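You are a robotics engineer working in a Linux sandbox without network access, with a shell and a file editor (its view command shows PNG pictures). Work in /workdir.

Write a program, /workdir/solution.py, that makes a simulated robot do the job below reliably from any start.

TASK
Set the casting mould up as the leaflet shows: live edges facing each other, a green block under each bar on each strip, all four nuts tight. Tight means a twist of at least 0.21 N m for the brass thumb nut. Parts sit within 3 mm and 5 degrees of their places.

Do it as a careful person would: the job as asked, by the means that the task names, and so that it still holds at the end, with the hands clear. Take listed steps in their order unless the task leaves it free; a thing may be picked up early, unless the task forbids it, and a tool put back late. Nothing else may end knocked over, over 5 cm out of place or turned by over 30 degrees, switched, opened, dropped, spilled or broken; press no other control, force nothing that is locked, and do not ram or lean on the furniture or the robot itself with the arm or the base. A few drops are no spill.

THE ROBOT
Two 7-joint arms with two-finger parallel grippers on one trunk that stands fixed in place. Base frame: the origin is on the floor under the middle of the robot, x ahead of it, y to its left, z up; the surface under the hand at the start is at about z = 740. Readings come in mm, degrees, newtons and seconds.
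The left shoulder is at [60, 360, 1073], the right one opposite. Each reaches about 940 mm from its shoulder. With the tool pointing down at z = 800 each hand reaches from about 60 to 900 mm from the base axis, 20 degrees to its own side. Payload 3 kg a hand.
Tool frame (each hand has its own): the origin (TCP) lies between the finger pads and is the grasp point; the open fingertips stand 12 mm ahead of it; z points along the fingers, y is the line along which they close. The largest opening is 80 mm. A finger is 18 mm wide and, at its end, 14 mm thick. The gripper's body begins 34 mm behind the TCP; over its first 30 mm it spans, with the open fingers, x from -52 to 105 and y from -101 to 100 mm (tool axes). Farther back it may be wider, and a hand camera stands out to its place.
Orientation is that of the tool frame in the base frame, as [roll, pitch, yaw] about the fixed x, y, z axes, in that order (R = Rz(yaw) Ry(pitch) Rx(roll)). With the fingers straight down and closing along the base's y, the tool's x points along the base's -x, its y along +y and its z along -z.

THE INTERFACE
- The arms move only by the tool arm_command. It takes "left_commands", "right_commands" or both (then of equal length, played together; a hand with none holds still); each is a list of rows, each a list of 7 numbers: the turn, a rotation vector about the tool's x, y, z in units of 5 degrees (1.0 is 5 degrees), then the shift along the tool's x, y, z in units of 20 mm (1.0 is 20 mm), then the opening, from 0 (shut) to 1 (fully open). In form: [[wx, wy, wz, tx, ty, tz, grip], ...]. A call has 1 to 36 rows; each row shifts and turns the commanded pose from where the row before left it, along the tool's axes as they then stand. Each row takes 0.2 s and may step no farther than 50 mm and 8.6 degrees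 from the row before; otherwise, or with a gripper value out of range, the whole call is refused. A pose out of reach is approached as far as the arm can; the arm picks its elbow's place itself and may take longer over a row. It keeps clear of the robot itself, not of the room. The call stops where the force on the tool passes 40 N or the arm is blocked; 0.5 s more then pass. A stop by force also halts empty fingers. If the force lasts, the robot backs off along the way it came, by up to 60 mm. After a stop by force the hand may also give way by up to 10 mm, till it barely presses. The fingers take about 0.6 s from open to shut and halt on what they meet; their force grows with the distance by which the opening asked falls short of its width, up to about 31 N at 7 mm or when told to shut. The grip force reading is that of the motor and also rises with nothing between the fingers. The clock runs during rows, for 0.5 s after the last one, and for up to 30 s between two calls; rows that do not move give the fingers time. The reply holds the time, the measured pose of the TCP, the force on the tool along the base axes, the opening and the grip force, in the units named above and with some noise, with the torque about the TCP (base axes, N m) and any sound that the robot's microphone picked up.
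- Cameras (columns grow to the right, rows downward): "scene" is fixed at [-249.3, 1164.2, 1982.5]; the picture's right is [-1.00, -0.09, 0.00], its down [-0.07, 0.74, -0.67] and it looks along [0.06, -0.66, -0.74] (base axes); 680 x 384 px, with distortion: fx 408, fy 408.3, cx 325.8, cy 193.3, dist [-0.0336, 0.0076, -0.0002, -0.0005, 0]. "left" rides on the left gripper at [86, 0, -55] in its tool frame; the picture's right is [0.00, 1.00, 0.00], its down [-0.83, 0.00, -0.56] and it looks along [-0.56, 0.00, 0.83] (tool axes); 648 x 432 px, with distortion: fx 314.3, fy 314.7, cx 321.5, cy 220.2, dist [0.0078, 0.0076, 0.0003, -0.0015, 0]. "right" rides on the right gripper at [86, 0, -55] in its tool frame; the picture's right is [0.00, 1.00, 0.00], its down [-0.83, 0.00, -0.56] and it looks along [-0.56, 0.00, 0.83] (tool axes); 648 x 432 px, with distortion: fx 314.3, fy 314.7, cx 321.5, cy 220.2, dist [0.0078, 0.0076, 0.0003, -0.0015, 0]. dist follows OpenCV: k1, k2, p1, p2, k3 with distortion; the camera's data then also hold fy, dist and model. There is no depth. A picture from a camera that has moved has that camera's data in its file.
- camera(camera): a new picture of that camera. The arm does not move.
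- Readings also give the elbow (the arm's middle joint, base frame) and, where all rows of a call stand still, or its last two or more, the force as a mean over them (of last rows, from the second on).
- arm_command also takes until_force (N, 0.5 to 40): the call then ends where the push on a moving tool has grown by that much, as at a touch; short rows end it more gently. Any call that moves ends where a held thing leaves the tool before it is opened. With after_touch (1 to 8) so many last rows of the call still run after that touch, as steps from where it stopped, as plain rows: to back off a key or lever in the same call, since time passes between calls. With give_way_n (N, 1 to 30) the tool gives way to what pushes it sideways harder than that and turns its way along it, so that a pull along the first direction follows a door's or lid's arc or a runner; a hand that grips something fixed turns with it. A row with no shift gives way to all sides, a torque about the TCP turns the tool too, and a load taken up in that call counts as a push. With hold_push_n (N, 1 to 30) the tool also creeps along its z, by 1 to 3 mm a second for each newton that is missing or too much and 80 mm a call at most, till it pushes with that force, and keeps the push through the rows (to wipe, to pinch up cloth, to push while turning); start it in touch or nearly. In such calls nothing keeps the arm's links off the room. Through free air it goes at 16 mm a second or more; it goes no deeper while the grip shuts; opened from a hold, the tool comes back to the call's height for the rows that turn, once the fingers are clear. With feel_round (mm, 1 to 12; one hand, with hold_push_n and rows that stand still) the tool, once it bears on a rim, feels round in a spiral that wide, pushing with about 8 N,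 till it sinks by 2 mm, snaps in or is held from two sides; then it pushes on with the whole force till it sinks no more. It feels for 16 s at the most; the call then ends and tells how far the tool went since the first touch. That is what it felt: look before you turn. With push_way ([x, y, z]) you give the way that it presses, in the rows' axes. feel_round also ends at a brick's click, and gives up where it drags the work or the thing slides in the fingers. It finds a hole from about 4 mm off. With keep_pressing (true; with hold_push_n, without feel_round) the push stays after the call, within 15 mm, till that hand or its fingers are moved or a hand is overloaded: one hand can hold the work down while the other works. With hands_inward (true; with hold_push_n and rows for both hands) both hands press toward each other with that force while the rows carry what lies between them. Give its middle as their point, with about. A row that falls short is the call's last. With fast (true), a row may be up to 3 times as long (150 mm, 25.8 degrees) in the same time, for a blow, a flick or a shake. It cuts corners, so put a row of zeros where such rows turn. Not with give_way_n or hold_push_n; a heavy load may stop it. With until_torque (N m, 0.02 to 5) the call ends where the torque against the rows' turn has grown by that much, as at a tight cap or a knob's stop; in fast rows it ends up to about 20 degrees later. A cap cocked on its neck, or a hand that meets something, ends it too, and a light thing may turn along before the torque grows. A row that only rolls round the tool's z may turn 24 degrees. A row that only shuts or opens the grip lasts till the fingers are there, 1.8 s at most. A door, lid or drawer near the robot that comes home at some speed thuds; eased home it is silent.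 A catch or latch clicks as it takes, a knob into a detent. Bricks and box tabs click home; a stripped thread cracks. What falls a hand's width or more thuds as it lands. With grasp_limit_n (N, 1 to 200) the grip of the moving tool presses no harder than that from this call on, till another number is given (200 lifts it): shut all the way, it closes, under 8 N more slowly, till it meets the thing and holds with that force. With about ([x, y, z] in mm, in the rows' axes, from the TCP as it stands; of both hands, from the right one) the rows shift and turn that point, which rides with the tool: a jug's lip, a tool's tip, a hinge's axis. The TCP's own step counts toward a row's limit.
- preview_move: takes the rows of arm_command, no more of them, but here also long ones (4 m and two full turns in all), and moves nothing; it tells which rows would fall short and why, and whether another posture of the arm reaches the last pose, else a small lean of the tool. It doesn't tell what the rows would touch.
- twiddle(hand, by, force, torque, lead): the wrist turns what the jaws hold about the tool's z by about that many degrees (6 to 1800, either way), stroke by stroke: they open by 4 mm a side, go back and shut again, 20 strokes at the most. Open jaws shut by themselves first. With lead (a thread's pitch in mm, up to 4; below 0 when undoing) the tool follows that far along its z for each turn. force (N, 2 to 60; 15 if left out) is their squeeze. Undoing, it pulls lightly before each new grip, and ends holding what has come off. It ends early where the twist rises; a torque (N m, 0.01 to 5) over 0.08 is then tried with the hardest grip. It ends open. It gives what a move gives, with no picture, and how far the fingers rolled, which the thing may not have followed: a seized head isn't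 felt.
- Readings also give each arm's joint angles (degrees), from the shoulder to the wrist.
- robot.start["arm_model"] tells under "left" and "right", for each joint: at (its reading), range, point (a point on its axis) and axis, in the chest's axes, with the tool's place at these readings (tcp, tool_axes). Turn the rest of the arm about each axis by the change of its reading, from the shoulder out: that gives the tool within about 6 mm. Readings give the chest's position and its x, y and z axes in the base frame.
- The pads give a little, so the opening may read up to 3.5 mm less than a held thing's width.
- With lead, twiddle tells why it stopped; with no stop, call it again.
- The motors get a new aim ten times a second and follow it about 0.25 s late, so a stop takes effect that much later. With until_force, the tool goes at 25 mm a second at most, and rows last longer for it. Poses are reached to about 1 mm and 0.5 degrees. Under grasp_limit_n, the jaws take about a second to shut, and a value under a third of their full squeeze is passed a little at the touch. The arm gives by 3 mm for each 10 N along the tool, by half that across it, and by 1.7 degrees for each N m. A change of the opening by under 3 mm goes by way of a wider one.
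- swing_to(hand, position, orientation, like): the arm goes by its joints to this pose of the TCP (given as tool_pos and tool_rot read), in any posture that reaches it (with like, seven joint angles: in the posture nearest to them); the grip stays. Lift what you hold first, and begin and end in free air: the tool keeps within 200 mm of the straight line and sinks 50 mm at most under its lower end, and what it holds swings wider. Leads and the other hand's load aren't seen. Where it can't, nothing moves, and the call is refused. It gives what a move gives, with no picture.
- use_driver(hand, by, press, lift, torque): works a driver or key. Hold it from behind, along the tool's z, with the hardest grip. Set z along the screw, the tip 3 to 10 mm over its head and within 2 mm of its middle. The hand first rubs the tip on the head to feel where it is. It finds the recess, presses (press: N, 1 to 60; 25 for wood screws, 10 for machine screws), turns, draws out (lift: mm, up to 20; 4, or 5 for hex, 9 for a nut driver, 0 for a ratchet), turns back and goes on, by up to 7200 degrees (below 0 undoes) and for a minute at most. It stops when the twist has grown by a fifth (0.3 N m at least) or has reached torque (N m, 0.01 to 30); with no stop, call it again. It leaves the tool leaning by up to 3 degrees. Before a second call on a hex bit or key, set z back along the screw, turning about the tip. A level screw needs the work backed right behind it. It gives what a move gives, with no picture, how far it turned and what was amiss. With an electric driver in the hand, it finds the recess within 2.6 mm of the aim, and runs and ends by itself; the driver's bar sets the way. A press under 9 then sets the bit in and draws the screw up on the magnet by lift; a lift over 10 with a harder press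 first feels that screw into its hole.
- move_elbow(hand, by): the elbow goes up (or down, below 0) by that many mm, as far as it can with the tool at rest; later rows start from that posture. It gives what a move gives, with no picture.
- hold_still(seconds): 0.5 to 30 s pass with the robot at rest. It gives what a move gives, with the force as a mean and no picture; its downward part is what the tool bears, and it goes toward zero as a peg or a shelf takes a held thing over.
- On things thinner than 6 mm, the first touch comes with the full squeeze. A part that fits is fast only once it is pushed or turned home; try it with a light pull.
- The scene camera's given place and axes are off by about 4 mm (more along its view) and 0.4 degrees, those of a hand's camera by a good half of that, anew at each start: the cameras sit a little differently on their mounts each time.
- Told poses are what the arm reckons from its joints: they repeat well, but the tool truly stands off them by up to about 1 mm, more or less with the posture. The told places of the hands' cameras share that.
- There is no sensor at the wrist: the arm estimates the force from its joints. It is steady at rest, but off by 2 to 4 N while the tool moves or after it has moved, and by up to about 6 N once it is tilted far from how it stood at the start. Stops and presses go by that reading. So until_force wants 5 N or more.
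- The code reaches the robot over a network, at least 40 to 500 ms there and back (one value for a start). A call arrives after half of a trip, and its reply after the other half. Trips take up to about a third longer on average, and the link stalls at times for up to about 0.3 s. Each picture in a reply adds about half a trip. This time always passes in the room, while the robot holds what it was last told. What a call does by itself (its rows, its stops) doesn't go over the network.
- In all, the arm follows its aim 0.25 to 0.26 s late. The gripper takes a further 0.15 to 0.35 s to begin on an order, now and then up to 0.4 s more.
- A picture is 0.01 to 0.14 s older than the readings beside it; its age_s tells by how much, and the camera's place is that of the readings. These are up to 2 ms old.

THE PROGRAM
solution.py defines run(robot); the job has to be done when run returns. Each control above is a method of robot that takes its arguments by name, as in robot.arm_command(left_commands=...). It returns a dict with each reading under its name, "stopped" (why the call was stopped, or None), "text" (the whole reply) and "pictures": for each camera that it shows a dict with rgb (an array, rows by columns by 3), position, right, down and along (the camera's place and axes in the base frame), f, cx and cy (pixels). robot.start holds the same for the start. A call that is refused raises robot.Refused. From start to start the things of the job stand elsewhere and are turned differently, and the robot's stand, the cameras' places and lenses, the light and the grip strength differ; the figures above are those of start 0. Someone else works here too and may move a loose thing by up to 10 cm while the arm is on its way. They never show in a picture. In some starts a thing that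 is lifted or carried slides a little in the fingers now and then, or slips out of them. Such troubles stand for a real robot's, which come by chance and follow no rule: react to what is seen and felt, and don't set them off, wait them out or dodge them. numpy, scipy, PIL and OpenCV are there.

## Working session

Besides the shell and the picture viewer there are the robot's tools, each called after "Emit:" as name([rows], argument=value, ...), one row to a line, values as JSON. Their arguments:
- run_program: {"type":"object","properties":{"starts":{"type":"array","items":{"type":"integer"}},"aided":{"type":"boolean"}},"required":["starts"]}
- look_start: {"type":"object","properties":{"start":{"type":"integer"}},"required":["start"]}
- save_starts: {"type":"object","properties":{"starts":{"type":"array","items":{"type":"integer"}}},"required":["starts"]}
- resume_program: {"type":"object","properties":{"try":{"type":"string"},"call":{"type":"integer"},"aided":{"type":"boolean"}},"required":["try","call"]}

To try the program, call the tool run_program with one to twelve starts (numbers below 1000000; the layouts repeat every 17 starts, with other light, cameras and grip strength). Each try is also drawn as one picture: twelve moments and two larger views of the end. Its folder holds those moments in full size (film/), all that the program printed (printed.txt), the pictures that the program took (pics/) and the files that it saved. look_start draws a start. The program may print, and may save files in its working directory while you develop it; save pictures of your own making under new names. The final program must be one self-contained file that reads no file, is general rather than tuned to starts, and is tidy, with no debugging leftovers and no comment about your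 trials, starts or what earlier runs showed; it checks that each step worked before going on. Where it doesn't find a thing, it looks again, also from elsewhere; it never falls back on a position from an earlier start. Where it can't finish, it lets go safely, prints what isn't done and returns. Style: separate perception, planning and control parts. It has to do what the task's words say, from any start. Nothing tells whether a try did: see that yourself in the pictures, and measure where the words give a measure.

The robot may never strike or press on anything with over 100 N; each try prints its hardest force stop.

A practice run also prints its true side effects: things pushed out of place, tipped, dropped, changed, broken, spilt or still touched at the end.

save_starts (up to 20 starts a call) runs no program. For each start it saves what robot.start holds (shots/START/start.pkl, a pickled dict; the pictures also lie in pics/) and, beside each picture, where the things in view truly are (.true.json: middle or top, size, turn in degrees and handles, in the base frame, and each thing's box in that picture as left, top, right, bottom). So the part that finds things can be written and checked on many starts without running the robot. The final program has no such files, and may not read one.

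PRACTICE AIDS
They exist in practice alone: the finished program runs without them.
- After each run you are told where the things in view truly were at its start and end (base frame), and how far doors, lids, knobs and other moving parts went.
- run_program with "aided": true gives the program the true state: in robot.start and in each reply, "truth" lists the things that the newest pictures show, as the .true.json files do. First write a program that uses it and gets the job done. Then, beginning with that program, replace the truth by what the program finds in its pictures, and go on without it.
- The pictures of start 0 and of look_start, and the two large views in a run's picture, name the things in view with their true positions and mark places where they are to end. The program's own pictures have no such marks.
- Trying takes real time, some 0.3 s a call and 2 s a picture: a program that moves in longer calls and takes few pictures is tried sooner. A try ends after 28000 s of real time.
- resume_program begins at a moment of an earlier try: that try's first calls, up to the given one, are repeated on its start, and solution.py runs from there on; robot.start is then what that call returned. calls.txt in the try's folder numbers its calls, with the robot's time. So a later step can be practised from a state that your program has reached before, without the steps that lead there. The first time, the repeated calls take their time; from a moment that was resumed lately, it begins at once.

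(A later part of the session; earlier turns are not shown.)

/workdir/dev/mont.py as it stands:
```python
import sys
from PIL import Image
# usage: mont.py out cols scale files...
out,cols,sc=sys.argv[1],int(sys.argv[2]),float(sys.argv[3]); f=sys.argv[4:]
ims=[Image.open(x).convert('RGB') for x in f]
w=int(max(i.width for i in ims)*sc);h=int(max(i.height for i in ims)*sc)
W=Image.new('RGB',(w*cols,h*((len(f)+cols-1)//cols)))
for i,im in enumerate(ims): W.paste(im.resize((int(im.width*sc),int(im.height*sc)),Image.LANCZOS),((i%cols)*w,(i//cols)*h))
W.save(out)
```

```bash
cd /workdir && python3 dev/mont.py /tmp/m0.png 2 1 runs/018_start1/pics/041_left.png runs/018_start1/pics/088_left.png runs/022_start3/pics/671_left.png runs/022_start3/pics/674_left.png; sed -n 1,200p src/20_vision.py
```

```text
# ======================================================================================
# Perception, 1: pictures, colours and the fitting of a known shape to its edges
# ======================================================================================

def ramp(values, low, high):
    return np.clip((values - low) / (high - low), 0.0, 1.0)


def glints(rgb, metal):
    """The small, very bright patches that border on the metal's own colour."""
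    bright = (rgb[..., :2].min(axis=2) > 205).astype(np.uint8)
    count, labels, stats, _ = cv2.connectedComponentsWithStats(bright)
    beside = np.bincount(labels.ravel(), cv2.dilate(metal, np.ones((7, 7), np.uint8)).ravel(), count)
    keep = (stats[:, 2:4].max(axis=1) < 150) & (beside > 0.05 * stats[:, 4])
    keep[0] = False
    return cv2.morphologyEx(np.maximum(metal, keep[labels]), cv2.MORPH_CLOSE, np.ones((3, 3), np.uint8))


def colour_map(rgb, kind):
    """For each pixel, how much it looks like the material of a kind of part (0 to 1)."""
    smooth = cv2.GaussianBlur(rgb, (0, 0), 0.7)
    haze = 4.0 if kind == "block" else -6.0
    red, green, blue = np.log(np.maximum(smooth - haze, 4.0)).transpose(2, 0, 1)
    warm, yellow = red - green, green - blue
    if kind == "base":
        return ramp(-np.hypot(warm, yellow), -0.24, -0.14) * ramp(smooth[..., 1], 60, 115)
    if kind == "bar":
        return ramp(blue - red, -0.28, -0.14) * ramp(warm, -0.26, -0.16) * ramp(red - blue, -0.45, -0.3)
    if kind.endswith("wall"):
        return ramp(-yellow, 0.14, 0.25) * ramp(-warm, 0.05, 0.2)
    if kind == "block":
        return ramp(yellow - warm / 2, 0.52, 0.66) * ramp(-warm, 0.24, 0.4) * ramp(smooth[..., 1], 18, 26)
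    if kind == "red strip":
        return ramp(warm - yellow / 2, 0.33, 0.46) * ramp(yellow, -0.12, 0.02) * ramp(smooth[..., 0], 30, 55)
    if kind == "yellow strip":
        return ramp(yellow, 0.44, 0.56) * ramp(-warm, -0.5, -0.4) * ramp(warm, 0.03, 0.13) * ramp(smooth[..., 0], 40, 70)
    if kind == "nut":
        return glints(rgb, ramp(yellow, 0.46, 0.68) * ramp(-warm, -0.55, -0.42) * ramp(warm, -0.25, -0.1))
    grey = np.hypot(warm, yellow) < 0.2
    warm, yellow = (shade - (np.median(shade[grey]) if grey.any() else 0.0) for shade in (warm, yellow))
    if kind == "mat":
        return ramp(yellow, 0.06, 0.12) * ramp(-warm, 0.12, 0.2)
    if kind == "cloth":
        return ramp(warm, 0.38, 0.46) * ramp(yellow, 0.1, 0.2)
    if kind == "basket":
        return np.maximum(ramp(-warm - yellow, 0.12, 0.2) * ramp(-yellow, 0.0, 0.05),
                          ramp(warm, 0.2, 0.3) * ramp(-yellow, 0.0, 0.1))
    return ramp(yellow, 0.15, 0.25) * ramp(warm, 0.04, 0.12) * ramp(-warm, -0.45, -0.38)


@dataclass
class Mount:
    """How a hand's camera truly sits, relative to where it is told to be."""
    correction: np.ndarray = field(default_factory=lambda: np.eye(4))
    calibrated: bool = False


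class View:
    """A picture of a hand camera with the tool's pose and opening at that moment."""

    def __init__(self, picture, tool, opening, mount):
        self.pixels = np.asarray(picture["rgb"], np.uint8)
        self.height, self.width = self.pixels.shape[:2]
        self.focal = np.array([picture["f"], picture.get("fy", picture["f"])], float)
        self.centre = np.array([picture["cx"], picture["cy"]], float)
        self.distortion = np.asarray(picture.get("dist", np.zeros(5)), float)
        self.told = shift(*picture["position"])
        axes = np.array([picture["right"], picture["down"], picture["along"]], float).T
        self.told[:3, :3] = Rotation.from_matrix(axes).as_matrix()
        self.tool, self.opening, self.mount = tool, opening, mount
        self.rgb = self.pixels.astype(np.float32)
        self._colours, self._clear = {}, {}

    @property
    def pose(self):
        return self.told @ self.mount.correction

    @property
    def eye(self):
        return self.pose[:3, 3]

    def colour(self, kind):
        if kind not in self._colours:
            self._colours[kind] = colour_map(self.rgb, kind).astype(np.float32)
        return self._colours[kind]

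    def project(self, points):
        """Pixels and depths of points given in the base frame."""
        local = transform(inverse(self.pose), points)
        depth = np.maximum(local[..., 2], 1.0)
        x, y = np.clip(local[..., 0] / depth, -4, 4), np.clip(local[..., 1] / depth, -4, 4)
        k1, k2, p1, p2, k3 = self.distortion
        r2 = x * x + y * y
        capped = np.minimum(r2, 2.0)
        scale = 1 + capped * (k1 + capped * (k2 + capped * k3))
        bent = np.stack([x * scale + 2 * p1 * x * y + p2 * (r2 + 2 * x * x),
                         y * scale + 2 * p2 * x * y + p1 * (r2 + 2 * y * y)], axis=-1)
        return bent * self.focal + self.centre, depth

    def paint(self, bodies):
        """The mask of convex bodies, each given by its corners in the base frame."""
        mask = np.zeros((self.height, self.width), np.uint8)
        for corners in bodies:
            pixels, depth = self.project(corners)
            if (depth > 5.0).sum() >= 3:
                hull = cv2.convexHull(np.round(pixels[depth > 5.0] * 8).astype(np.int32))
                cv2.fillConvexPoly(mask, hull, 1, shift=3)
        return mask

    def paint_things(self, things):
        """The mask of (kind, pose) pairs; of the base, only the studs."""
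        return self.paint([transform(pose, solid.corners) for kind, pose in things
                           for solid in SHAPES[kind].solids[kind == "base":]])

    @property
    def clear(self):
        """The mask of pixels that show neither the fingers nor the picture's border."""
        calibrated = self.mount.calibrated
        if calibrated not in self._clear:
            fingers = self.paint(transform(self.tool, box_corners(finger_boxes(self.opening))))
            grow = 9 if calibrated else 35
            clear = 1 - cv2.dilate(fingers, cv2.getStructuringElement(cv2.MORPH_ELLIPSE, (grow, grow)))
            clear[:4], clear[-3:], clear[:, :3], clear[:, -3:] = 0, 0, 0, 0
            self._clear[calibrated] = clear.astype(np.float32)
        return self._clear[calibrated]

    @staticmethod
    def sample(image, pixels, method=cv2.INTER_LINEAR):
        grid = np.asarray(pixels, np.float32).reshape(len(pixels), -1, 2)
        values = cv2.remap(image, grid, None, method, borderMode=cv2.BORDER_CONSTANT)
        return values.reshape(pixels.shape[:-1] + image.shape[2:])

    def shows(self, points):
        return self.sample(self.clear, self.project(points)[0]) > 0.99


def hidden_by(things, points, eye, margin):
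    """Which points lie behind or right beside the things, given as (kind, pose) pairs."""
    hidden = np.zeros(len(points), bool)
    if not len(points):
        return hidden
    middle = points.mean(axis=0)
    spread = np.linalg.norm(points - middle, axis=1).max()
    for kind, pose in things:
        along = np.clip((pose[:3, 3] - middle) @ (eye - middle) / np.sum((eye - middle) ** 2), 0, 1)
        if np.linalg.norm(pose[:3, 3] - middle - along * (eye - middle)) < spread + SHAPES[kind].size[0]:
            back = inverse(pose)
            for solid in SHAPES[kind].solids:
                hidden |= solid.hides(transform(back, points), transform(back, eye), margin)
    return hidden


def visible_edges(kind, pose, view, others):
    """The edge samples that a view should show: points and tangents in the part's frame,
    the way out of the part, and which of them lie on its outline."""
    shape = SHAPES[kind]
    core, tangent, normal_a, normal_b = (shape.edges[:, i:i + 3] for i in (0, 3, 6, 9))
    radius, recess = shape.edges[:, 12:13], shape.edges[:, 13] > 0
    eye = transform(inverse(pose), view.eye)
    sight = unit(eye - core)
    facing_a, facing_b = (normal_a * sight).sum(axis=1), (normal_b * sight).sum(axis=1)
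    outline = (facing_a * facing_b < 0) & ~recess
    crease = (facing_a > 0.15) & ((facing_b > 0.15) | recess)
    upright_edge = np.abs(tangent[:, 2]) > 0.9
    crease &= ~upright_edge | ((normal_a * normal_b).sum(axis=1) < 0.5)
    middle = unit(normal_a + normal_b)
    across = unit(np.cross(tangent, sight))
    across *= np.where((across * middle).sum(axis=1, keepdims=True) < 0, -1, 1)
    points = core + radius * np.where(outline[:, None], across, middle)
    keep = (outline | crease) & (np.abs((tangent * sight).sum(axis=1)) < 0.96)
    for solid in shape.self_hiding:
        keep &= ~solid.hides(points, eye, 0.0)
    world = transform(pose, points)
    keep &= view.shows(world)
    keep[keep] = ~hidden_by(others, world[keep], view.eye, 2.5 if kind == "base" else 0.8)
    return points[keep], tangent[keep], across[keep], outline[keep]


@dataclass
class Matches:
    """Edge samples of a part with the places where a picture shows those edges."""
    view: View
    points: np.ndarray
    pixels: np.ndarray
    normals: np.ndarray
    weights: np.ndarray
    outline: np.ndarray
    lengthwise: np.ndarray

    def residuals(self, pose):
        return ((self.view.project(transform(pose, self.points))[0] - self.pixels) * self.normals).sum(axis=1)

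    def hits(self, pose):
        """Which samples have a clear edge within about a pixel, or 0.7 mm where that is more."""
        depth = self.view.project(transform(pose, self.points))[1]
        return (np.abs(self.residuals(pose)) < np.maximum(1.2, 0.7 * self.view.focal[0] / depth)) & (self.weights > 0.15)


def match_edges(kind, pose, view, others, reach):
```

View /tmp/m0.png

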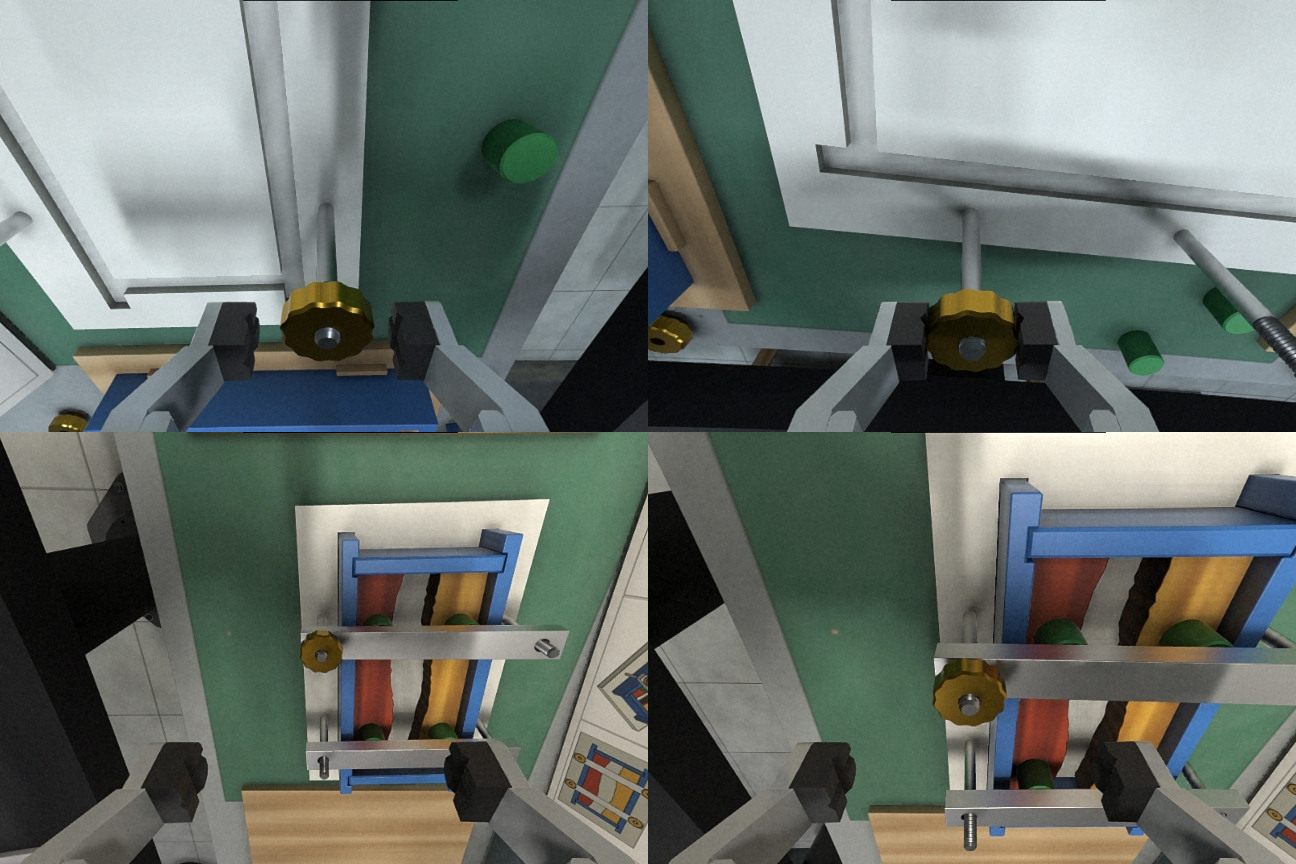

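```bash
cd /workdir && awk '/plan nut/{f=1} f' runs/022_start5/printed.txt | cut -c1-150 | sed 's/ stopped in row \([0-9]*\).*/ STOP\1/' | head -130
```

```text
[348|583] plan nut [481.  589.3 748.1] h44.9 t4.8 left c4 hold[0.  0.  8.5] p0 tw[-51.1  -0.    0. ] -> slot [483.4 159.2 822.7]
[356|601]  confirm nut [481.2 590.8 747.1] h-0.0 t3.5 s0.80 d[  1.3   1.   -0.9   0.9  -5.7 -45.2] ERR[1.2 0.8 0.1] t0
[356|601] plan nut [481.2 590.8 748. ] h-0.0 t3.5 left c4 hold[0.  0.  8.5] p0 tw[-28.8  -0.   -0. ] -> slot [483.4 159.2 822.7]
[361|610]   lower gap 0.3 xy [0.4 0.1] F [ 0.  -1.   0.6] T [ 0.   0.1 -1. ] 
[362|612]   close w 26.5 F [ 0.  -1.2  0.6] Tz -0.16
[366|617]  held nut s0.86 n38 d(tool)[0.2 1.1 1.3] rot[-0.1  0.1 -0. ] in tool [ 0.2  1.1 10.3] ERR[-0.7  1.5  0.6] t0
[366|617]  base [574.2 130.  757.4] h-72.8 t0.1 d [ 0.   0.8 -0.  -0.3]  ERR[ 1.2  0.  -0.6] t0
[368|622]   lower gap -0.4 xy [-0.1 -0.2] F [-0.3 -2.1  1.3] T [0.7 0.6 0.7] STOP9
[369|624]   roll 135 tw -112 z 839.4 w 26.5 F [-3.5  1.3 -1.1] Tz -0.02 
[373|632]   close w 28.3 F [-0.8  0.5 -1. ] Tz 0.06
[374|635]   roll 229 tw -106 z 838.8 w 26.7 F [-1.6 -0.3 -1.3] Tz -0.14 
[378|643]   close w 27.4 F [-0.7  2.4 -0.9] Tz -0.20
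[379|646]   roll 230 tw -105 z 838.3 w 26.7 F [-0.3 -0.5 -0.3] Tz -0.12 
[383|654]   close w 27.1 F [ 0.4 -0.7  0. ] Tz -0.13
[384|656]   roll 229 tw -105 z 837.5 w 26.7 F [-3.   0.4 -0.2] Tz -0.07 
[388|664]   close w 27.4 F [ 0.  -0.6  0.2] Tz -0.14
[389|667]   roll 229 tw -105 z 836.9 w 26.7 F [-3.4  0.3 -0.8] Tz -0.13 
[393|674]   close w 27.1 F [-0.6 -0.3 -0.3] Tz -0.09
[394|677]   roll 230 tw -105 z 836.0 w 26.7 F [-2.7 -0.9 -1. ] Tz -0.04 
[398|684]   close w 27.1 F [-0.7 -0.6  0. ] Tz -0.14
[399|687]   roll 229 tw -104 z 835.5 w 26.7 F [-4.3  0.2  0. ] Tz -0.07 
[403|695]   close w 27.1 F [-0.5  2.  -0.7] Tz -0.03
[404|698]   roll 229 tw -104 z 835.1 w 26.7 F [-3.7  1.6  0.1] Tz -0.15 
[408|705]   close w 27.1 F [ 0.7  2.1 -0.7] Tz -0.12
[409|708]   roll 229 tw -104 z 834.2 w 26.7 F [-3.7  2.1  0.2] Tz -0.11 
[413|715]   close w 26.9 F [ 0.2  0.1 -1.6] Tz 0.00
[414|718]   roll 228 tw -104 z 833.4 w 26.7 F [-3.5  1.1  0.6] Tz -0.16 
[418|726]   close w 26.9 F [ 0.1 -0.3 -0.1] Tz -0.17
[419|728]   roll 229 tw -104 z 832.6 w 26.7 F [-3.5  0.4  0.5] Tz -0.05 
[423|736]   close w 26.9 F [-0.1 -0.7 -0.9] Tz -0.15
[424|739]   roll 228 tw -104 z 832.4 w 26.7 F [-3.1  0.5  0.2] Tz -0.06 
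[428|746]   close w 26.9 F [ 0.3 -0.6  0. ] Tz -0.04
[429|749]   roll 228 tw -103 z 831.3 w 26.7 F [-5.4  0.4  0.6] Tz -0.09 
[433|757]   close w 27.1 F [-0.2  2.4 -1.1] Tz -0.14
[434|762]   roll 228 tw -104 z 832.1 w 28.1 F [ 0.3 -0.7 -0.8] Tz -0.03 
[438|769]   close w 28.5 F [-2.4  2.6 -0.4] Tz -0.19
[439|773]   roll 228 tw -104 z 832.2 w 27.1 F [-0.2  2.9 -1.5] Tz -0.09 
[443|781]   close w 27.6 F [-1.5  2.7  0.9] Tz -0.05
a nut won't run down its stud
[451|791]  confirm nut [483.1 161.1 819.6] h-72.8 t1.9 s0.88 d[-1.5 -0.8 -3.1 -1.8  0.9  0. ] ERR[ 0.1  0.1 -0.4] t0
[454|794]  base [573.5 129.8 757.3] h-73.3 t0.1 d [ 0.  -0.8 -0.1 -0.5]  ERR[ 1.5 -1.2 -0.7] t0
[456|802]   lower gap 0.6 xy [-0.1  0.2] F [-0.3  1.1 -0.4] T [-2.2 -1.6  0.4] 
[457|804]   close w 27.6 F [-1.9  0.  -0.8] Tz 0.02
[458|808]   roll 126 tw -114 z 831.5 w 27.1 F [ 3.3  2.8 -0.5] Tz -0.21 
[462|816]   close w 28.8 F [-2.4  3.  -1.2] Tz -0.09
[463|819]   roll 230 tw -59 z 830.7 w 28.3 F [ 0.8 -1.3 -1.6] Tz -0.06 STOP10
[466|823]   close w 26.9 F [0.6 0.2 1.5] Tz -0.16
[467|825]   roll 80 tw -35 z 830.7 w 26.5 F [ 0.3 -1.1  0. ] Tz -0.04 STOP6
[471|832]   close w 28.8 F [-1.8  0.4  0.1] Tz -0.13
[472|836]   roll 239 tw -88 z 830.9 w 28.8 F [ 2.1 -0.8 -0.9] Tz -0.03 STOP11
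[475|842]   close w 26.2 F [-1.5 -1.1  0.5] Tz -0.09
[476|844]   roll 80 tw -36 z 831.0 w 26.5 F [-1.  -0.5 -0.1] Tz 0.03 STOP5
[480|851]   close w 28.8 F [ 1.  -0.8 -0.6] Tz -0.05
[481|854]   roll 239 tw 2 z 831.4 w 27.6 F [ 0.3  0.7 -0.6] Tz -0.05 STOP7
[484|858]   close w 26.9 F [ 0.7 -0.3 -0.9] Tz -0.05
[485|860]   roll 80 tw 1 z 831.4 w 27.1 F [ 0.5 -1.2 -0.8] Tz -0.04 STOP2
[489|866]   close w 28.8 F [-0.4  0.1 -0.1] Tz 0.05
[490|871]   roll 241 tw -106 z 830.6 w 28.3 F [ 0.4  3.6 -0.4] Tz -0.07 
[494|879]   close w 28.8 F [-0.8  1.6 -0.4] Tz -0.13
[495|881]   roll 233 tw 29 z 831.7 w 28.3 F [-0.6 -0.1 -1.5] Tz -0.13 STOP6
[498|885]   close w 27.6 F [-1.  -0.6 -1.9] Tz -0.18
[499|888]   roll 80 tw 7 z 831.7 w 26.5 F [-1.   0.6 -0.3] Tz 0.06 STOP8
[503|895]   close w 28.8 F [-4.9  0.6  0.5] Tz 0.08
[504|899]   roll 242 tw -106 z 831.4 w 28.1 F [-1.2  0.3 -0.4] Tz -0.17 
[508|907]   close w 28.5 F [-3.   1.4 -0.7] Tz -0.08
[509|910]   roll 232 tw -44 z 830.4 w 28.5 F [ 0.3 -1.2 -0.8] Tz 0.01 STOP9
[512|914]   close w 27.4 F [-0.6 -0.8 -1.4] Tz -0.06
[513|916]   roll 80 tw -33 z 830.4 w 26.5 F [ 0.2 -0.8 -1.3] Tz 0.06 STOP5
[517|924]   close w 28.8 F [-1.1  1.3 -0.5] Tz -0.05
[518|926]   roll 238 tw 36 z 831.5 w 28.5 F [ 0.8 -0.5  0.2] Tz -0.04 STOP5
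[521|931]   close w 28.1 F [-0.4 -0.2  1.6] Tz -0.06
[522|932]   roll 80 tw 31 z 831.5 w 28.3 F [0.4 0.4 0.4] Tz -0.04 STOP3
[526|939]   close w 28.8 F [-1.9  4.   0.5] Tz -0.01
[527|942]   roll 244 tw -52 z 830.7 w 28.5 F [ 1.   0.7 -1.4] Tz -0.02 STOP10
[530|947]   close w 26.5 F [-1.8 -0.4 -1.5] Tz -0.22
[531|949]   roll 80 tw -33 z 831.3 w 26.5 F [ 0.1 -0.6 -1.3] Tz 0.00 STOP5
[535|956]   close w 28.8 F [ 0.9 -0.9 -2. ] Tz -0.01
[536|958]   roll 239 tw 42 z 831.1 w 28.5 F [ 0.2 -1.1 -0.6] Tz 0.06 STOP5
[539|962]   close w 28.1 F [-0.1 -0.3 -0.3] Tz -0.04
[540|965]   roll 80 tw 8 z 831.0 w 26.5 F [ 0.8 -0.3 -1.4] Tz 0.02 STOP11
[544|972]   close w 28.8 F [-2.9  0.5 -0.2] Tz -0.02
[545|974]   roll 242 tw 44 z 831.5 w 27.8 F [-0.3 -0.2 -0.7] Tz 0.02 STOP5
[548|978]   close w 27.4 F [ 0.  -0.1 -0.7] Tz -0.07
[549|980]   roll 80 tw 38 z 831.5 w 27.8 F [ 0.2  0.1 -1. ] Tz -0.21 STOP3
[553|986]   close w 28.8 F [-1.9  2.9  0.1] Tz -0.05
[554|988]   roll 244 tw 36 z 831.4 w 28.5 F [ 0.5 -0.9 -0.4] Tz -0.01 STOP5
[557|992]   close w 27.8 F [-0.1 -0.3 -0.2] Tz 0.01
[558|995]   roll 80 tw 7 z 831.3 w 26.5 F [-0.1 -0.6 -1. ] Tz 0.04 STOP10
[562|1002]   close w 28.8 F [-1.1  3.3  0.2] Tz -0.01
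[563|1007]   roll 242 tw -106 z 831.1 w 28.1 F [-2.4  4.3 -0.1] Tz -0.01 
[567|1015]   close w 28.5 F [-2.9  3.5  0.7] Tz -0.09
[568|1019]   roll 232 tw -48 z 830.9 w 28.5 F [ 1.2  1.3 -1.2] Tz -0.06 STOP9
[571|1023]   close w 27.6 F [ 1.5  0.2 -0.8] Tz -0.03
[572|1025]   roll 80 tw -34 z 830.8 w 26.5 F [-0.2  1.5  1.2] Tz 0.00 STOP5
[576|1033]   close w 28.8 F [-2.5  2.4 -1. ] Tz -0.17
a nut won't run down its stud
[584|1044]  confirm nut [478.  166.8 819.9] h-73.4 t4.3 s0.79 d[-7.8 -3.7 -2.8 -2.3  3.7  0. ] ERR[ 1.   0.8 -0.1] t0
a nut is not on its stud
[584|1044] plan nut [478.  166.8 819.9] h-73.4 t4.3 left c4 hold[0.  0.  8.5] p0 tw[-3.5 -0.  -0. ] -> slot [483.8 160.4 822.6]
[590|1054]  confirm nut [477.4 166.  819.6] h-0.0 t3.4 s0.81 d[ 0.6 -0.8 -0.3 -2.6 -1.6 73.2] ERR[ 0.4  0.  -0.4] t0
[590|1054] plan nut [477.4 166.  819.6] h-0.0 t3.4 left c4 hold[0.  0.  8.5] p0 tw[47.4  0.  -0. ] -> slot [483.8 160.4 822.6]
[595|1066]   lower gap 0.7 xy [0.3 0.3] F [ 1.2 -0.8  0.3] T [-0.2  1.   0.7] 
[596|1068]   close w 26.5 F [ 1.3 -1.6  0.2] Tz 0.04
[600|1073]  held nut s0.62 n32 d(tool)[-0.   1.2  5. ] rot[-0.8  1.6 -0. ] in tool [ 0.   1.3 14.2] ERR[-1.7  0.9  1.1] t11
the base doesn't show where it was
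[604|1079] STOP STOP3
the left arm was stopped: STOP3
[606|1082] plan nut [466.1 124.9 862.3] h-70.9 t0.7 left c4 hold[0.  0.  8.5] p0 tw[ 4.2 -0.  -0. ] -> slot [483.8 160.4 822.6]
[612|1089]  confirm nut NONE [466.1 124.9 862.3] h-70.9 t0.7
a nut is not where it was
[621|1103] missing {}
[621|1103] plan nut [457.6 154.3 820.2] h0.0 t1.4 left c4 hold[0.  0.  8.5] p0 tw[49.9  0.  -0. ] -> slot [483.8 160.4 822.6]
[627|1121]  confirm nut [457.3 154.2 819.8] h0.0 t2.7 s0.77 d[-0.3 -0.2 -0.5 -1.8  1.7 -0. ] ERR[ 0.3  0.2 -0.2] t0
[627|1121] plan nut [457.3 154.2 819.8] h0.0 t2.7 left c4 hold[0.  0.  8.5] p0 tw[49.9  0.  -0. ] -> slot [483.8 160.4 822.6]
[630|1128]   lower gap -0.6 xy [0.2 0.1] F [ 1.  -0.2  0.5] T [0.3 0.8 0.1] 
[631|1130]   close w 28.3 F [ 0.9 -1.9  0. ] Tz -0.06
[635|1136]  held nut s0.41 n27 d(tool)[-0.1  0.1  8.4] rot[-0.6  3.6 -0. ] in tool [ 0.   0.1 16.5] ERR[-6.1  0.8  5.2] t12
the base doesn't show where it was
[639|1143] STOP STOP7
the left arm was stopped: STOP7
Not done, still to be placed or tightened: nut, nut, nut, nut
[645|1153] END
                                                                                                                                                      
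```

```bash
cd /workdir && cat dev/edit.py && sed -n 200,331p src/20_vision.py && cat src/30_search.py
```

```text
def sub(f,a,b):
    f='/workdir/src/'+f if not f.startswith('/') else f
    s=open(f).read(); assert s.count(a)==1,(f,s.count(a),a); open(f,'w').write(s.replace(a,b))
def between(f,a,b,new):
    """replace from the start of a up to the start of b (b=None: to the end)"""
    f='/workdir/src/'+f if not f.startswith('/') else f
    s=open(f).read(); assert s.count(a)==1,(f,s.count(a),a); i=s.index(a); j=len(s) if b is None else s.index(b,i+1)
    open(f,'w').write(s[:i]+new+s[j:])
def match_edges(kind, pose, view, others, reach):
    """Search across each visible edge, up to `reach` mm, for the step in the picture."""
    points, tangents, outward, outline = visible_edges(kind, pose, view, others)
    if len(points) < 3:
        return None
    pixels, depth = view.project(transform(pose, points))
    along = unit(view.project(transform(pose, points + 0.2 * tangents))[0] - pixels)
    normals = np.c_[along[:, 1], -along[:, 0]]
    out = view.project(transform(pose, points + 0.2 * outward))[0] - pixels
    normals *= np.where((normals * out).sum(axis=1) < 0, -1, 1)[:, None]
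    span = np.maximum(reach * view.focal[0] / depth, 2.0)
    spacing = np.maximum(span / 12, 0.4)
    offsets = spacing[:, None] * np.arange(-19, 20)
    line = pixels[:, None] + offsets[..., None] * normals[:, None]
    profile = sum(view.sample(view.rgb, line + side * along[:, None], cv2.INTER_CUBIC) for side in (-1, 0, 1)) / 3
    before, after = profile[:, 3:-7], profile[:, 7:-3]
    step = np.linalg.norm(after - before, axis=2)
    contrast = step / (np.linalg.norm(after + before, axis=2) / 2 + 40.0)
    colour = view.sample(view.colour(kind), line)
    inside, outside = np.maximum(colour[:, :-10], colour[:, 2:-8]), colour[:, 10:]
    if kind == "base":
        evidence = np.where((before - after).sum(axis=2) > 0, 1.0, 0.0) * (0.2 + inside)
    elif kind == "bar":
        evidence = 0.3 + 0.7 * np.maximum(inside, outside)
    elif kind.endswith("strip"):
        evidence = 0.05 + np.where(outline[:, None], inside * (1 - 0.6 * outside), np.maximum(inside, outside))
    else:
        evidence = np.where(outline[:, None], 0.03 + inside * (1 - 0.8 * outside), 0.5 * np.maximum(inside, outside))
    offsets = offsets[:, 5:-5]
    usable = np.zeros(step.shape, bool)
    usable[:, 1:-1] = (step[:, 1:-1] >= step[:, :-2]) & (step[:, 1:-1] > step[:, 2:])
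    usable &= (np.abs(offsets) <= span[:, None]) & (view.sample(view.clear, line[:, 5:-5]) > 0.99)
    strength = usable * np.tanh(contrast / 0.2) * evidence
    best = np.clip((strength * np.exp(-0.7 * (offsets / span[:, None]) ** 2)).argmax(axis=1), 1, step.shape[1] - 2)
    rows = np.arange(len(best))
    left, peak, right = (step[rows, best + i] for i in (-1, 0, 1))
    fine = np.clip(0.5 * (left - right) / np.minimum(left - 2 * peak + right, -1e-6), -1, 1)
    found = pixels + (offsets[rows, best] + fine * spacing)[:, None] * normals
    return Matches(view, points, found, normals, ramp(strength[rows, best], 0.05, 0.35), outline,
                   np.abs(tangents[:, 0]) > 0.8)


def nudged(pose, step):
    """The pose after a shift (mm) and a turn (degrees) along its own axes."""
    return pose @ shift(*step[:3]) @ turn(*step[3:])


def pose_error(reference, pose):
    relative = inverse(reference) @ pose
    return np.r_[relative[:3, 3], rotation_vector(relative)]


def pose_jacobian(match, pose):
    """How the residuals of the matches change with a nudge of the part's pose."""
    view = match.view
    relative = inverse(view.pose) @ pose
    local = transform(relative, match.points)
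    gradient = match.normals * view.focal / local[:, 2:]
    gradient = np.c_[gradient, -(gradient * local[:, :2]).sum(axis=1) / local[:, 2]]
    own = gradient @ relative[:3, :3]
    part = np.c_[own, np.radians(np.cross(match.points, own))]
    camera = -np.c_[gradient, np.radians(np.cross(local, gradient))]
    return part, camera


@dataclass
class Fit:
    """A part's pose as the pictures show it, and how well they bear it out."""
    pose: np.ndarray
    support: float = 0.0
    count: int = 0
    spread: np.ndarray = field(default_factory=lambda: np.full(6, 99.0))
    score: float = 0.0


def fit_shape(kind, guess, views, freedom, reach=4.0, others=(), mount=None):
    """Refine a pose on the edges in the views. `freedom` is how far it may be off along and about
    its own axes. With a mount, that camera's seat on its hand is refined as well."""
    pose = guess.copy()
    prior = 1.0 / np.r_[freedom, (3.0, 3.0, 3.0, 0.3, 0.3, 0.3) if mount else ()] ** 2
    size = len(prior)
    reaches = [reach] + [reach * 0.6 ** i for i in range(8) if reach * 0.6 ** i > 1.0] + [0.8]
    for reach in reaches:
        matches = [m for m in (match_edges(kind, pose, view, others, reach) for view in views) if m]
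        if not matches:
            return Fit(guess)
        for _ in range(3):
            offset = np.r_[pose_error(guess, pose), pose_error(np.eye(4), mount.correction) if mount else ()]
            normal, slope = np.diag(prior), prior * offset
            for match in matches:
                residuals = match.residuals(pose)
                scale = max(0.35, 0.25 * reach * match.view.focal[0] / np.linalg.norm(match.view.eye - pose[:3, 3]))
                weights = match.weights / (1 + (residuals / scale) ** 2) / max(scale, 0.7) ** 2
                jacobian = np.hstack(pose_jacobian(match, pose))[:, :size]
                normal = normal + jacobian.T @ (jacobian * weights[:, None])
                slope = slope + jacobian.T @ (weights * residuals)
            step = -np.linalg.solve(normal, slope)
            pose = nudged(pose, step[:6])
            if mount:
                mount.correction = nudged(mount.correction, step[6:])
    hits = np.concatenate([m.hits(pose) for m in matches])
    votes = np.concatenate([np.where(m.outline | (kind == "base"), 1.0, 0.4) for m in matches])
    lengthwise = np.concatenate([m.lengthwise for m in matches])
    support = float(hits @ votes / (votes.sum() + 2.0))
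    if kind not in ROUND and (~lengthwise).sum() > 10:
        support = math.sqrt(support * (hits @ (votes * ~lengthwise) + 1) / (votes @ ~lengthwise + 2))
    return Fit(pose, support, int(hits.sum()), np.sqrt(np.diag(np.linalg.inv(normal)))[:6])


def colour_agreement(kind, pose, views, others=()):
    """The share of the part's picture that has its colour, and of a band around it that has too."""
    shape = SHAPES[kind]
    sums = np.zeros(4)
    for view in views:
        body = view.paint([transform(pose, solid.corners) for solid in shape.solids])
        if not body.any():
            continue
        x, y, width, height = cv2.boundingRect(body)
        window = np.s_[max(y - 12, 0):y + height + 12, max(x - 12, 0):x + width + 12]
        core = transform(pose, 0.8 * shape.skin)
        in_front = [thing for thing in others if hidden_by([thing], core, view.eye, -0.5).any()]
        unhidden, open_ground = (view.clear[window] * (1 - cv2.dilate(view.paint_things(things)[window], np.ones((3, 3))))
                                 for things in (in_front, others))
        face = view.paint([transform(pose, corners) for corners in shape.coloured])[window]
        inner = cv2.erode(face, np.ones((3, 3), np.uint8)) * unhidden
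        band = int(np.clip(2.5 * view.focal[0] / np.linalg.norm(view.eye - pose[:3, 3]), 3, 8))
        grown = [cv2.dilate(body[window], np.ones((2 * n + 1, 2 * n + 1), np.uint8)) for n in (1, band + 1)]
        ring = (grown[1] - grown[0]) * open_ground
        colour = view.colour(kind)[window]
        sums += (colour * inner).sum(), inner.sum(), (colour * ring).sum(), ring.sum()
    return sums[0] / (sums[1] + 10.0), sums[2] / (sums[3] + 10.0)


# ======================================================================================
# Perception, 2: finding parts in a set of pictures
# ======================================================================================

SURE_SCORE = {"bar": 0.72, "nut": 0.58, "block": 0.66}
FAIR_SCORE = 0.42


class Plan:
    """A square grid over a patch of the bench, onto which pictures are laid at a chosen height."""

    def __init__(self, low, high, cell):
        self.low, self.cell = np.array(low, float), cell
        self.xy = np.stack(np.meshgrid(*(np.arange(a, b, cell) for a, b in zip(low, high))), axis=-1)

    def lay(self, views, layer, heights):
        """The mean over the views of what `layer(view)` shows at all of the heights at once."""
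        total, weight = 0.0, 0.0
        for view in views:
            pixels = [view.project(np.dstack([self.xy, np.full(self.xy.shape[:2], z)]))[0] for z in heights]
            value = np.min([view.sample(layer(view), p) for p in pixels], axis=0)
            seen = np.min([view.sample(view.clear, p) for p in pixels], axis=0)
            seen = seen / np.sum((self.xy - view.eye[:2]) ** 2 + (view.eye[2] - heights[0]) ** 2 / 2, axis=2)
            seen = seen[..., None] if value.ndim == 3 else seen
            total, weight = total + seen * value, weight + seen
        return (total / np.maximum(weight, 1e-12)).astype(np.float32)

    def cover(self, things, margin):
        """The mask of cells under the things."""
        mask = np.zeros(self.xy.shape[:2], np.uint8)
        for kind, pose in things:
            for solid in SHAPES[kind].solids:
                cells = (transform(pose, solid.corners)[:, :2] - self.low) / self.cell
                cv2.fillConvexPoly(mask, cv2.convexHull(np.round(cells).astype(np.int32)), 1)
        return cv2.distanceTransform(1 - mask, cv2.DIST_L2, 3) <= margin / self.cell

    def peaks(self, image, template, length, width, count):
        """Where a template of this length and width fits best: (strength, x, y, heading)."""
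        rows, columns = image.shape[:2]
        side = int(math.hypot(rows, columns))
        best, angles = np.zeros((rows, columns), np.float32), np.zeros((rows, columns))
        for angle in np.arange(0, 180, max(3.0, 500 / length)) if length > 30 else (0, 45):
            warp = cv2.getRotationMatrix2D((columns / 2, rows / 2), angle, 1.0)
            warp[:, 2] += (side - columns) / 2, (side - rows) / 2
            turned = cv2.warpAffine(image, warp, (side, side))

            def means(along, across, *offsets):
                blurred = cv2.blur(turned, (round(along / self.cell) | 1, round(across / self.cell) | 1))
                return [np.roll(blurred, (-round(y / self.cell), -round(x / self.cell)), (0, 1)) for x, y in offsets]

            strength = cv2.warpAffine(template(means, length, width), warp, (columns, rows), flags=cv2.WARP_INVERSE_MAP)
            angles[strength > best] = angle
            best = np.maximum(best, strength)
        found = []
        while len(found) < count and best.max() > 0.1:
            cell = np.unravel_index(best.argmax(), best.shape)
            found.append((float(best[cell]), *self.xy[cell], angles[cell]))
            local = (self.xy - self.xy[cell]) @ turn(z=angles[cell])[:2, :2]
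            best[(np.abs(local) < (0.5 * length + 6, 0.5 * width + 9)).all(axis=2)] = 0
        return found


def patch_template(means, length, width):
    """A patch of a colour with none of that colour around it."""
    flanks = means(length, 9, (0, width / 2 + 10), (0, -width / 2 - 10))
    ends = means(9, width, (length / 2 + 10, 0), (-length / 2 - 10, 0))
    return means(length, width, (0, 0))[0] - 0.3 * sum(flanks) - 0.15 * sum(ends)


def bar_template(means, length, width):
    """A grey band, greyer, lighter or darker than both sides, with a dark spot near each end."""
    band, left, right = means(length - 50, 9, (0, 0), (0, width / 2 + 9), (0, -width / 2 - 9))
    steps = np.stack([band - left, band - right])
    ridge = np.maximum(steps[..., 1].min(axis=0), -steps[..., 1].max(axis=0))
    sides = np.maximum(steps[..., 0].min(axis=0), 0.6 * np.tanh(4 * ridge))
    spots = means(6, 6, (STUD_Y, 0), (STUD_Y - 15, 0), (-STUD_Y, 0), (15 - STUD_Y, 0))
    holes = np.minimum(*((spots[i + 1] - spots[i]) @ (0.3, 1.0) for i in (0, 2)))
    return (band[..., 0] * sides * (0.3 + 0.7 * np.tanh(5 * np.maximum(holes, 0)))).astype(np.float32)


def bar_layer(view):
    return np.dstack([view.colour("bar"), np.log((view.rgb[..., 1] + 20.0) / 140)])


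def attitudes(kind, fallen):
    """The ways a part can rest: groups of turns that give the same outline from above."""
    half, over, side = turn(z=180), turn(x=180), turn(x=90)
    if kind in ROUND or kind == "base" or (kind in ("bar", "short wall") and not fallen):
        return [[np.eye(4)]]
    if kind in ("bar", "short wall"):
        return [[np.eye(4)], [side]]
    if not fallen:
        return [[np.eye(4), half]]
    if kind == "long wall":
        return [[np.eye(4), half], [side, inverse(side)]]
    return [[np.eye(4), half, over, half @ over], [inverse(side), half @ inverse(side)]]


def judged(kind, fit, views, others):
    """The fit with its score: do both the edges and the colours bear it out?"""
    inside, around = colour_agreement(kind, fit.pose, views, others)
    if kind in ("bar", "base"):
        around = 0.0
    fit.score = fit.support * min(1.0, 0.2 + inside) * (1 - around) * min(1.0, fit.count / 15)
    if kind not in ROUND:
        rolled = math.degrees(math.asin(np.abs(fit.pose[2, 1:3]).min()))
        fit.score *= 1 - 0.3 * ramp(rolled, 3.0, 8.0)
    return fit


def showing(views, point, count):
    """The nearest few views that have the point in their picture."""
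    def within(view):
        pixel, depth = view.project(point)
        return depth > 20 and -40 < pixel[0] < view.width + 40 and -40 < pixel[1] < view.height + 40
    return sorted(filter(within, views), key=lambda view: np.linalg.norm(view.eye - point))[:count]


def refit(kind, guess, views, others, play=5.0):
    """Fit a resting part whose pose is known to within about `play` mm."""
    if kind in ROUND:
        freedom = (play, play, play, 8.0, 8.0, 0.01)
    elif kind == "base":
        freedom = (play, play, 0.5, 0.05, 0.05, play / 2)
    else:
        freedom = (play, play, play / 2, 1.0, 2.0, play / 2)
    return judged(kind, fit_shape(kind, guess, views, freedom, play, others), views, others)


def best_lean(kind, fit, views, others):
    """Try other leans of a nut's or block's axis, unless it clearly fits as it is."""
    if fit.score > 0.85 or fit.score < 0.1:
        return fit
    leans = (30, 60, 90, 130) if kind == "nut" else (35, 90)
    middle, few = shift(*fit.pose[:3, 3]), views[:3]
    turns = [np.eye(4), turn(x=180)] + [turn(z=z) @ turn(x=lean) for lean in leans for z in range(0, 360, 45)]
    rough = [judged(kind, fit_shape(kind, middle @ t, few, (3, 3, 3, 12, 12, 0.01), 2.5, others), few, others)
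             for t in turns]
    fits = [refit(kind, f.pose, views, others, 2.0) for f in sorted(rough, key=lambda f: -f.score)[:3]]
    return max([fit] + fits, key=lambda f: f.score - 0.03 * (tilt(f.pose) > 5))


def search(kind, views, plan, known, count, levels=(TABLE_Z, TABLE_Z + BOARD_HEIGHT), fallen=False):
    """Up to `count` parts of a kind that the views show on the plan, apart from the known things."""
    solid = [thing for thing in known if thing[0] != "base"]
    guesses = []
    for turns, level in itertools.product(attitudes(kind, fallen), levels):
        length, width, height = np.abs(turns[0][:3, :3]) @ SHAPES[kind].size
        top = level + height
        if kind == "bar":
            image, template = plan.lay(views, bar_layer, [top]), bar_template
        else:
            heights = [top] if kind == "base" or kind.endswith("strip") else [level + 0.3 * height, top - 1]
            free = ~plan.cover([(k, pose) for k, pose in solid if level + 3 < pose[2, 3] < top + 12], 3)
            image, template = plan.lay(views, lambda view: view.colour(kind), heights) * free, patch_template
        if kind in ROUND:
            length, width = 0.85 * length, 0.85 * width
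        for strength, x, y, angle in plan.peaks(image, template, length, width, count + 3):
            middle = shift(x, y, top if kind == "base" else level + height / 2) @ turn(z=angle)
            guesses += [(strength, middle @ t) for t in turns]
    strongest = max((strength for strength, _ in guesses), default=0.0)
    fits = [refit(kind, pose, showing(views, pose[:3, 3], 5), known, 5.0 if kind in ROUND else 8.0)
            for strength, pose in guesses if strength > 0.25 * strongest]

    def taken(fit):
        return any(overlap(kind, fit.pose, *thing) for thing in solid + [(kind, f.pose) for f in found])

    found = []
    for fit in sorted(fits, key=lambda fit: -fit.score):
        if fit.score > 0.1 and not taken(fit):
            near = showing(views, fit.pose[:3, 3], 5)
            fit = best_lean(kind, fit, near, known) if kind in ROUND else refit(kind, fit.pose, near, known, 3.0)
            if fit.score > 0.3 and TABLE_Z - 6 < lowest(kind, fit.pose) < max(levels) + 12 and not taken(fit):
                found.append(fit)
    return sorted(found, key=lambda fit: -fit.score)[:count]


def overlap(kind, pose, other_kind, other_pose):
    """Whether a part would stand well inside another thing."""
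    line = np.outer(np.linspace(-0.4, 0.4, 9), (SHAPES[kind].size[0], 0, 0))
    points = transform(inverse(other_pose) @ pose, line)
    return bool(np.mean(SHAPES[other_kind].solids[0].depth_outside(points) < (10.0 if kind == other_kind else 5.0)) > 0.4)


def confirm(kind, guess, views, others):
    """The fit of a part that should be near the guess, or None if the views don't bear that out."""
    starts = [guess, guess @ turn(z=180)] if kind == "long wall" else [guess]
    for play in (3.0, 8.0):
        fit = max((refit(kind, start, views, others, play) for start in starts), key=lambda fit: fit.score)
        if kind in ROUND:
            fit = best_lean(kind, fit, views, others)
        if fit.score > (0.6 if kind in ROUND else 0.45):
            return fit
    return None


def fit_held(kind, guess, view, others):
    """The fit of a part between the fingers. One picture tells little about distance, so the simplest
    account wins: the part is where it was taken, or it has slid down, or it has moved along the pads."""
    def fitted(along, down, swing, reach):
        sideways = 1.5 if kind.endswith("strip") else 0.4
        freedom = (along, sideways, down, 0.7, swing, 0.01 if kind in ROUND else sideways)
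        return judged(kind, fit_shape(kind, guess, [view], freedom, reach, others), [view], others)

    best = fitted(0.3, 0.3, 0.4, 2.0)
    moved = np.linalg.norm(pose_error(guess, best.pose)[[0, 2]]) > 1.0
    if moved or best.score < 0.6:
        slid = max((fitted(0.3, play, play / 3, play) for play in (4.0, 10.0)), key=lambda fit: fit.score)
        if slid.pose[2, 3] < guess[2, 3] and slid.score > best.score + (-0.03 if moved else 0.1):
            best = slid
    for play in (4.0, 8.0, 14.0):
        if best.score < 0.6:
            best = max(best, fitted(play, play, 1.5 * play, play), key=lambda fit: fit.score + 0.17 * (fit is best))
    return best
```

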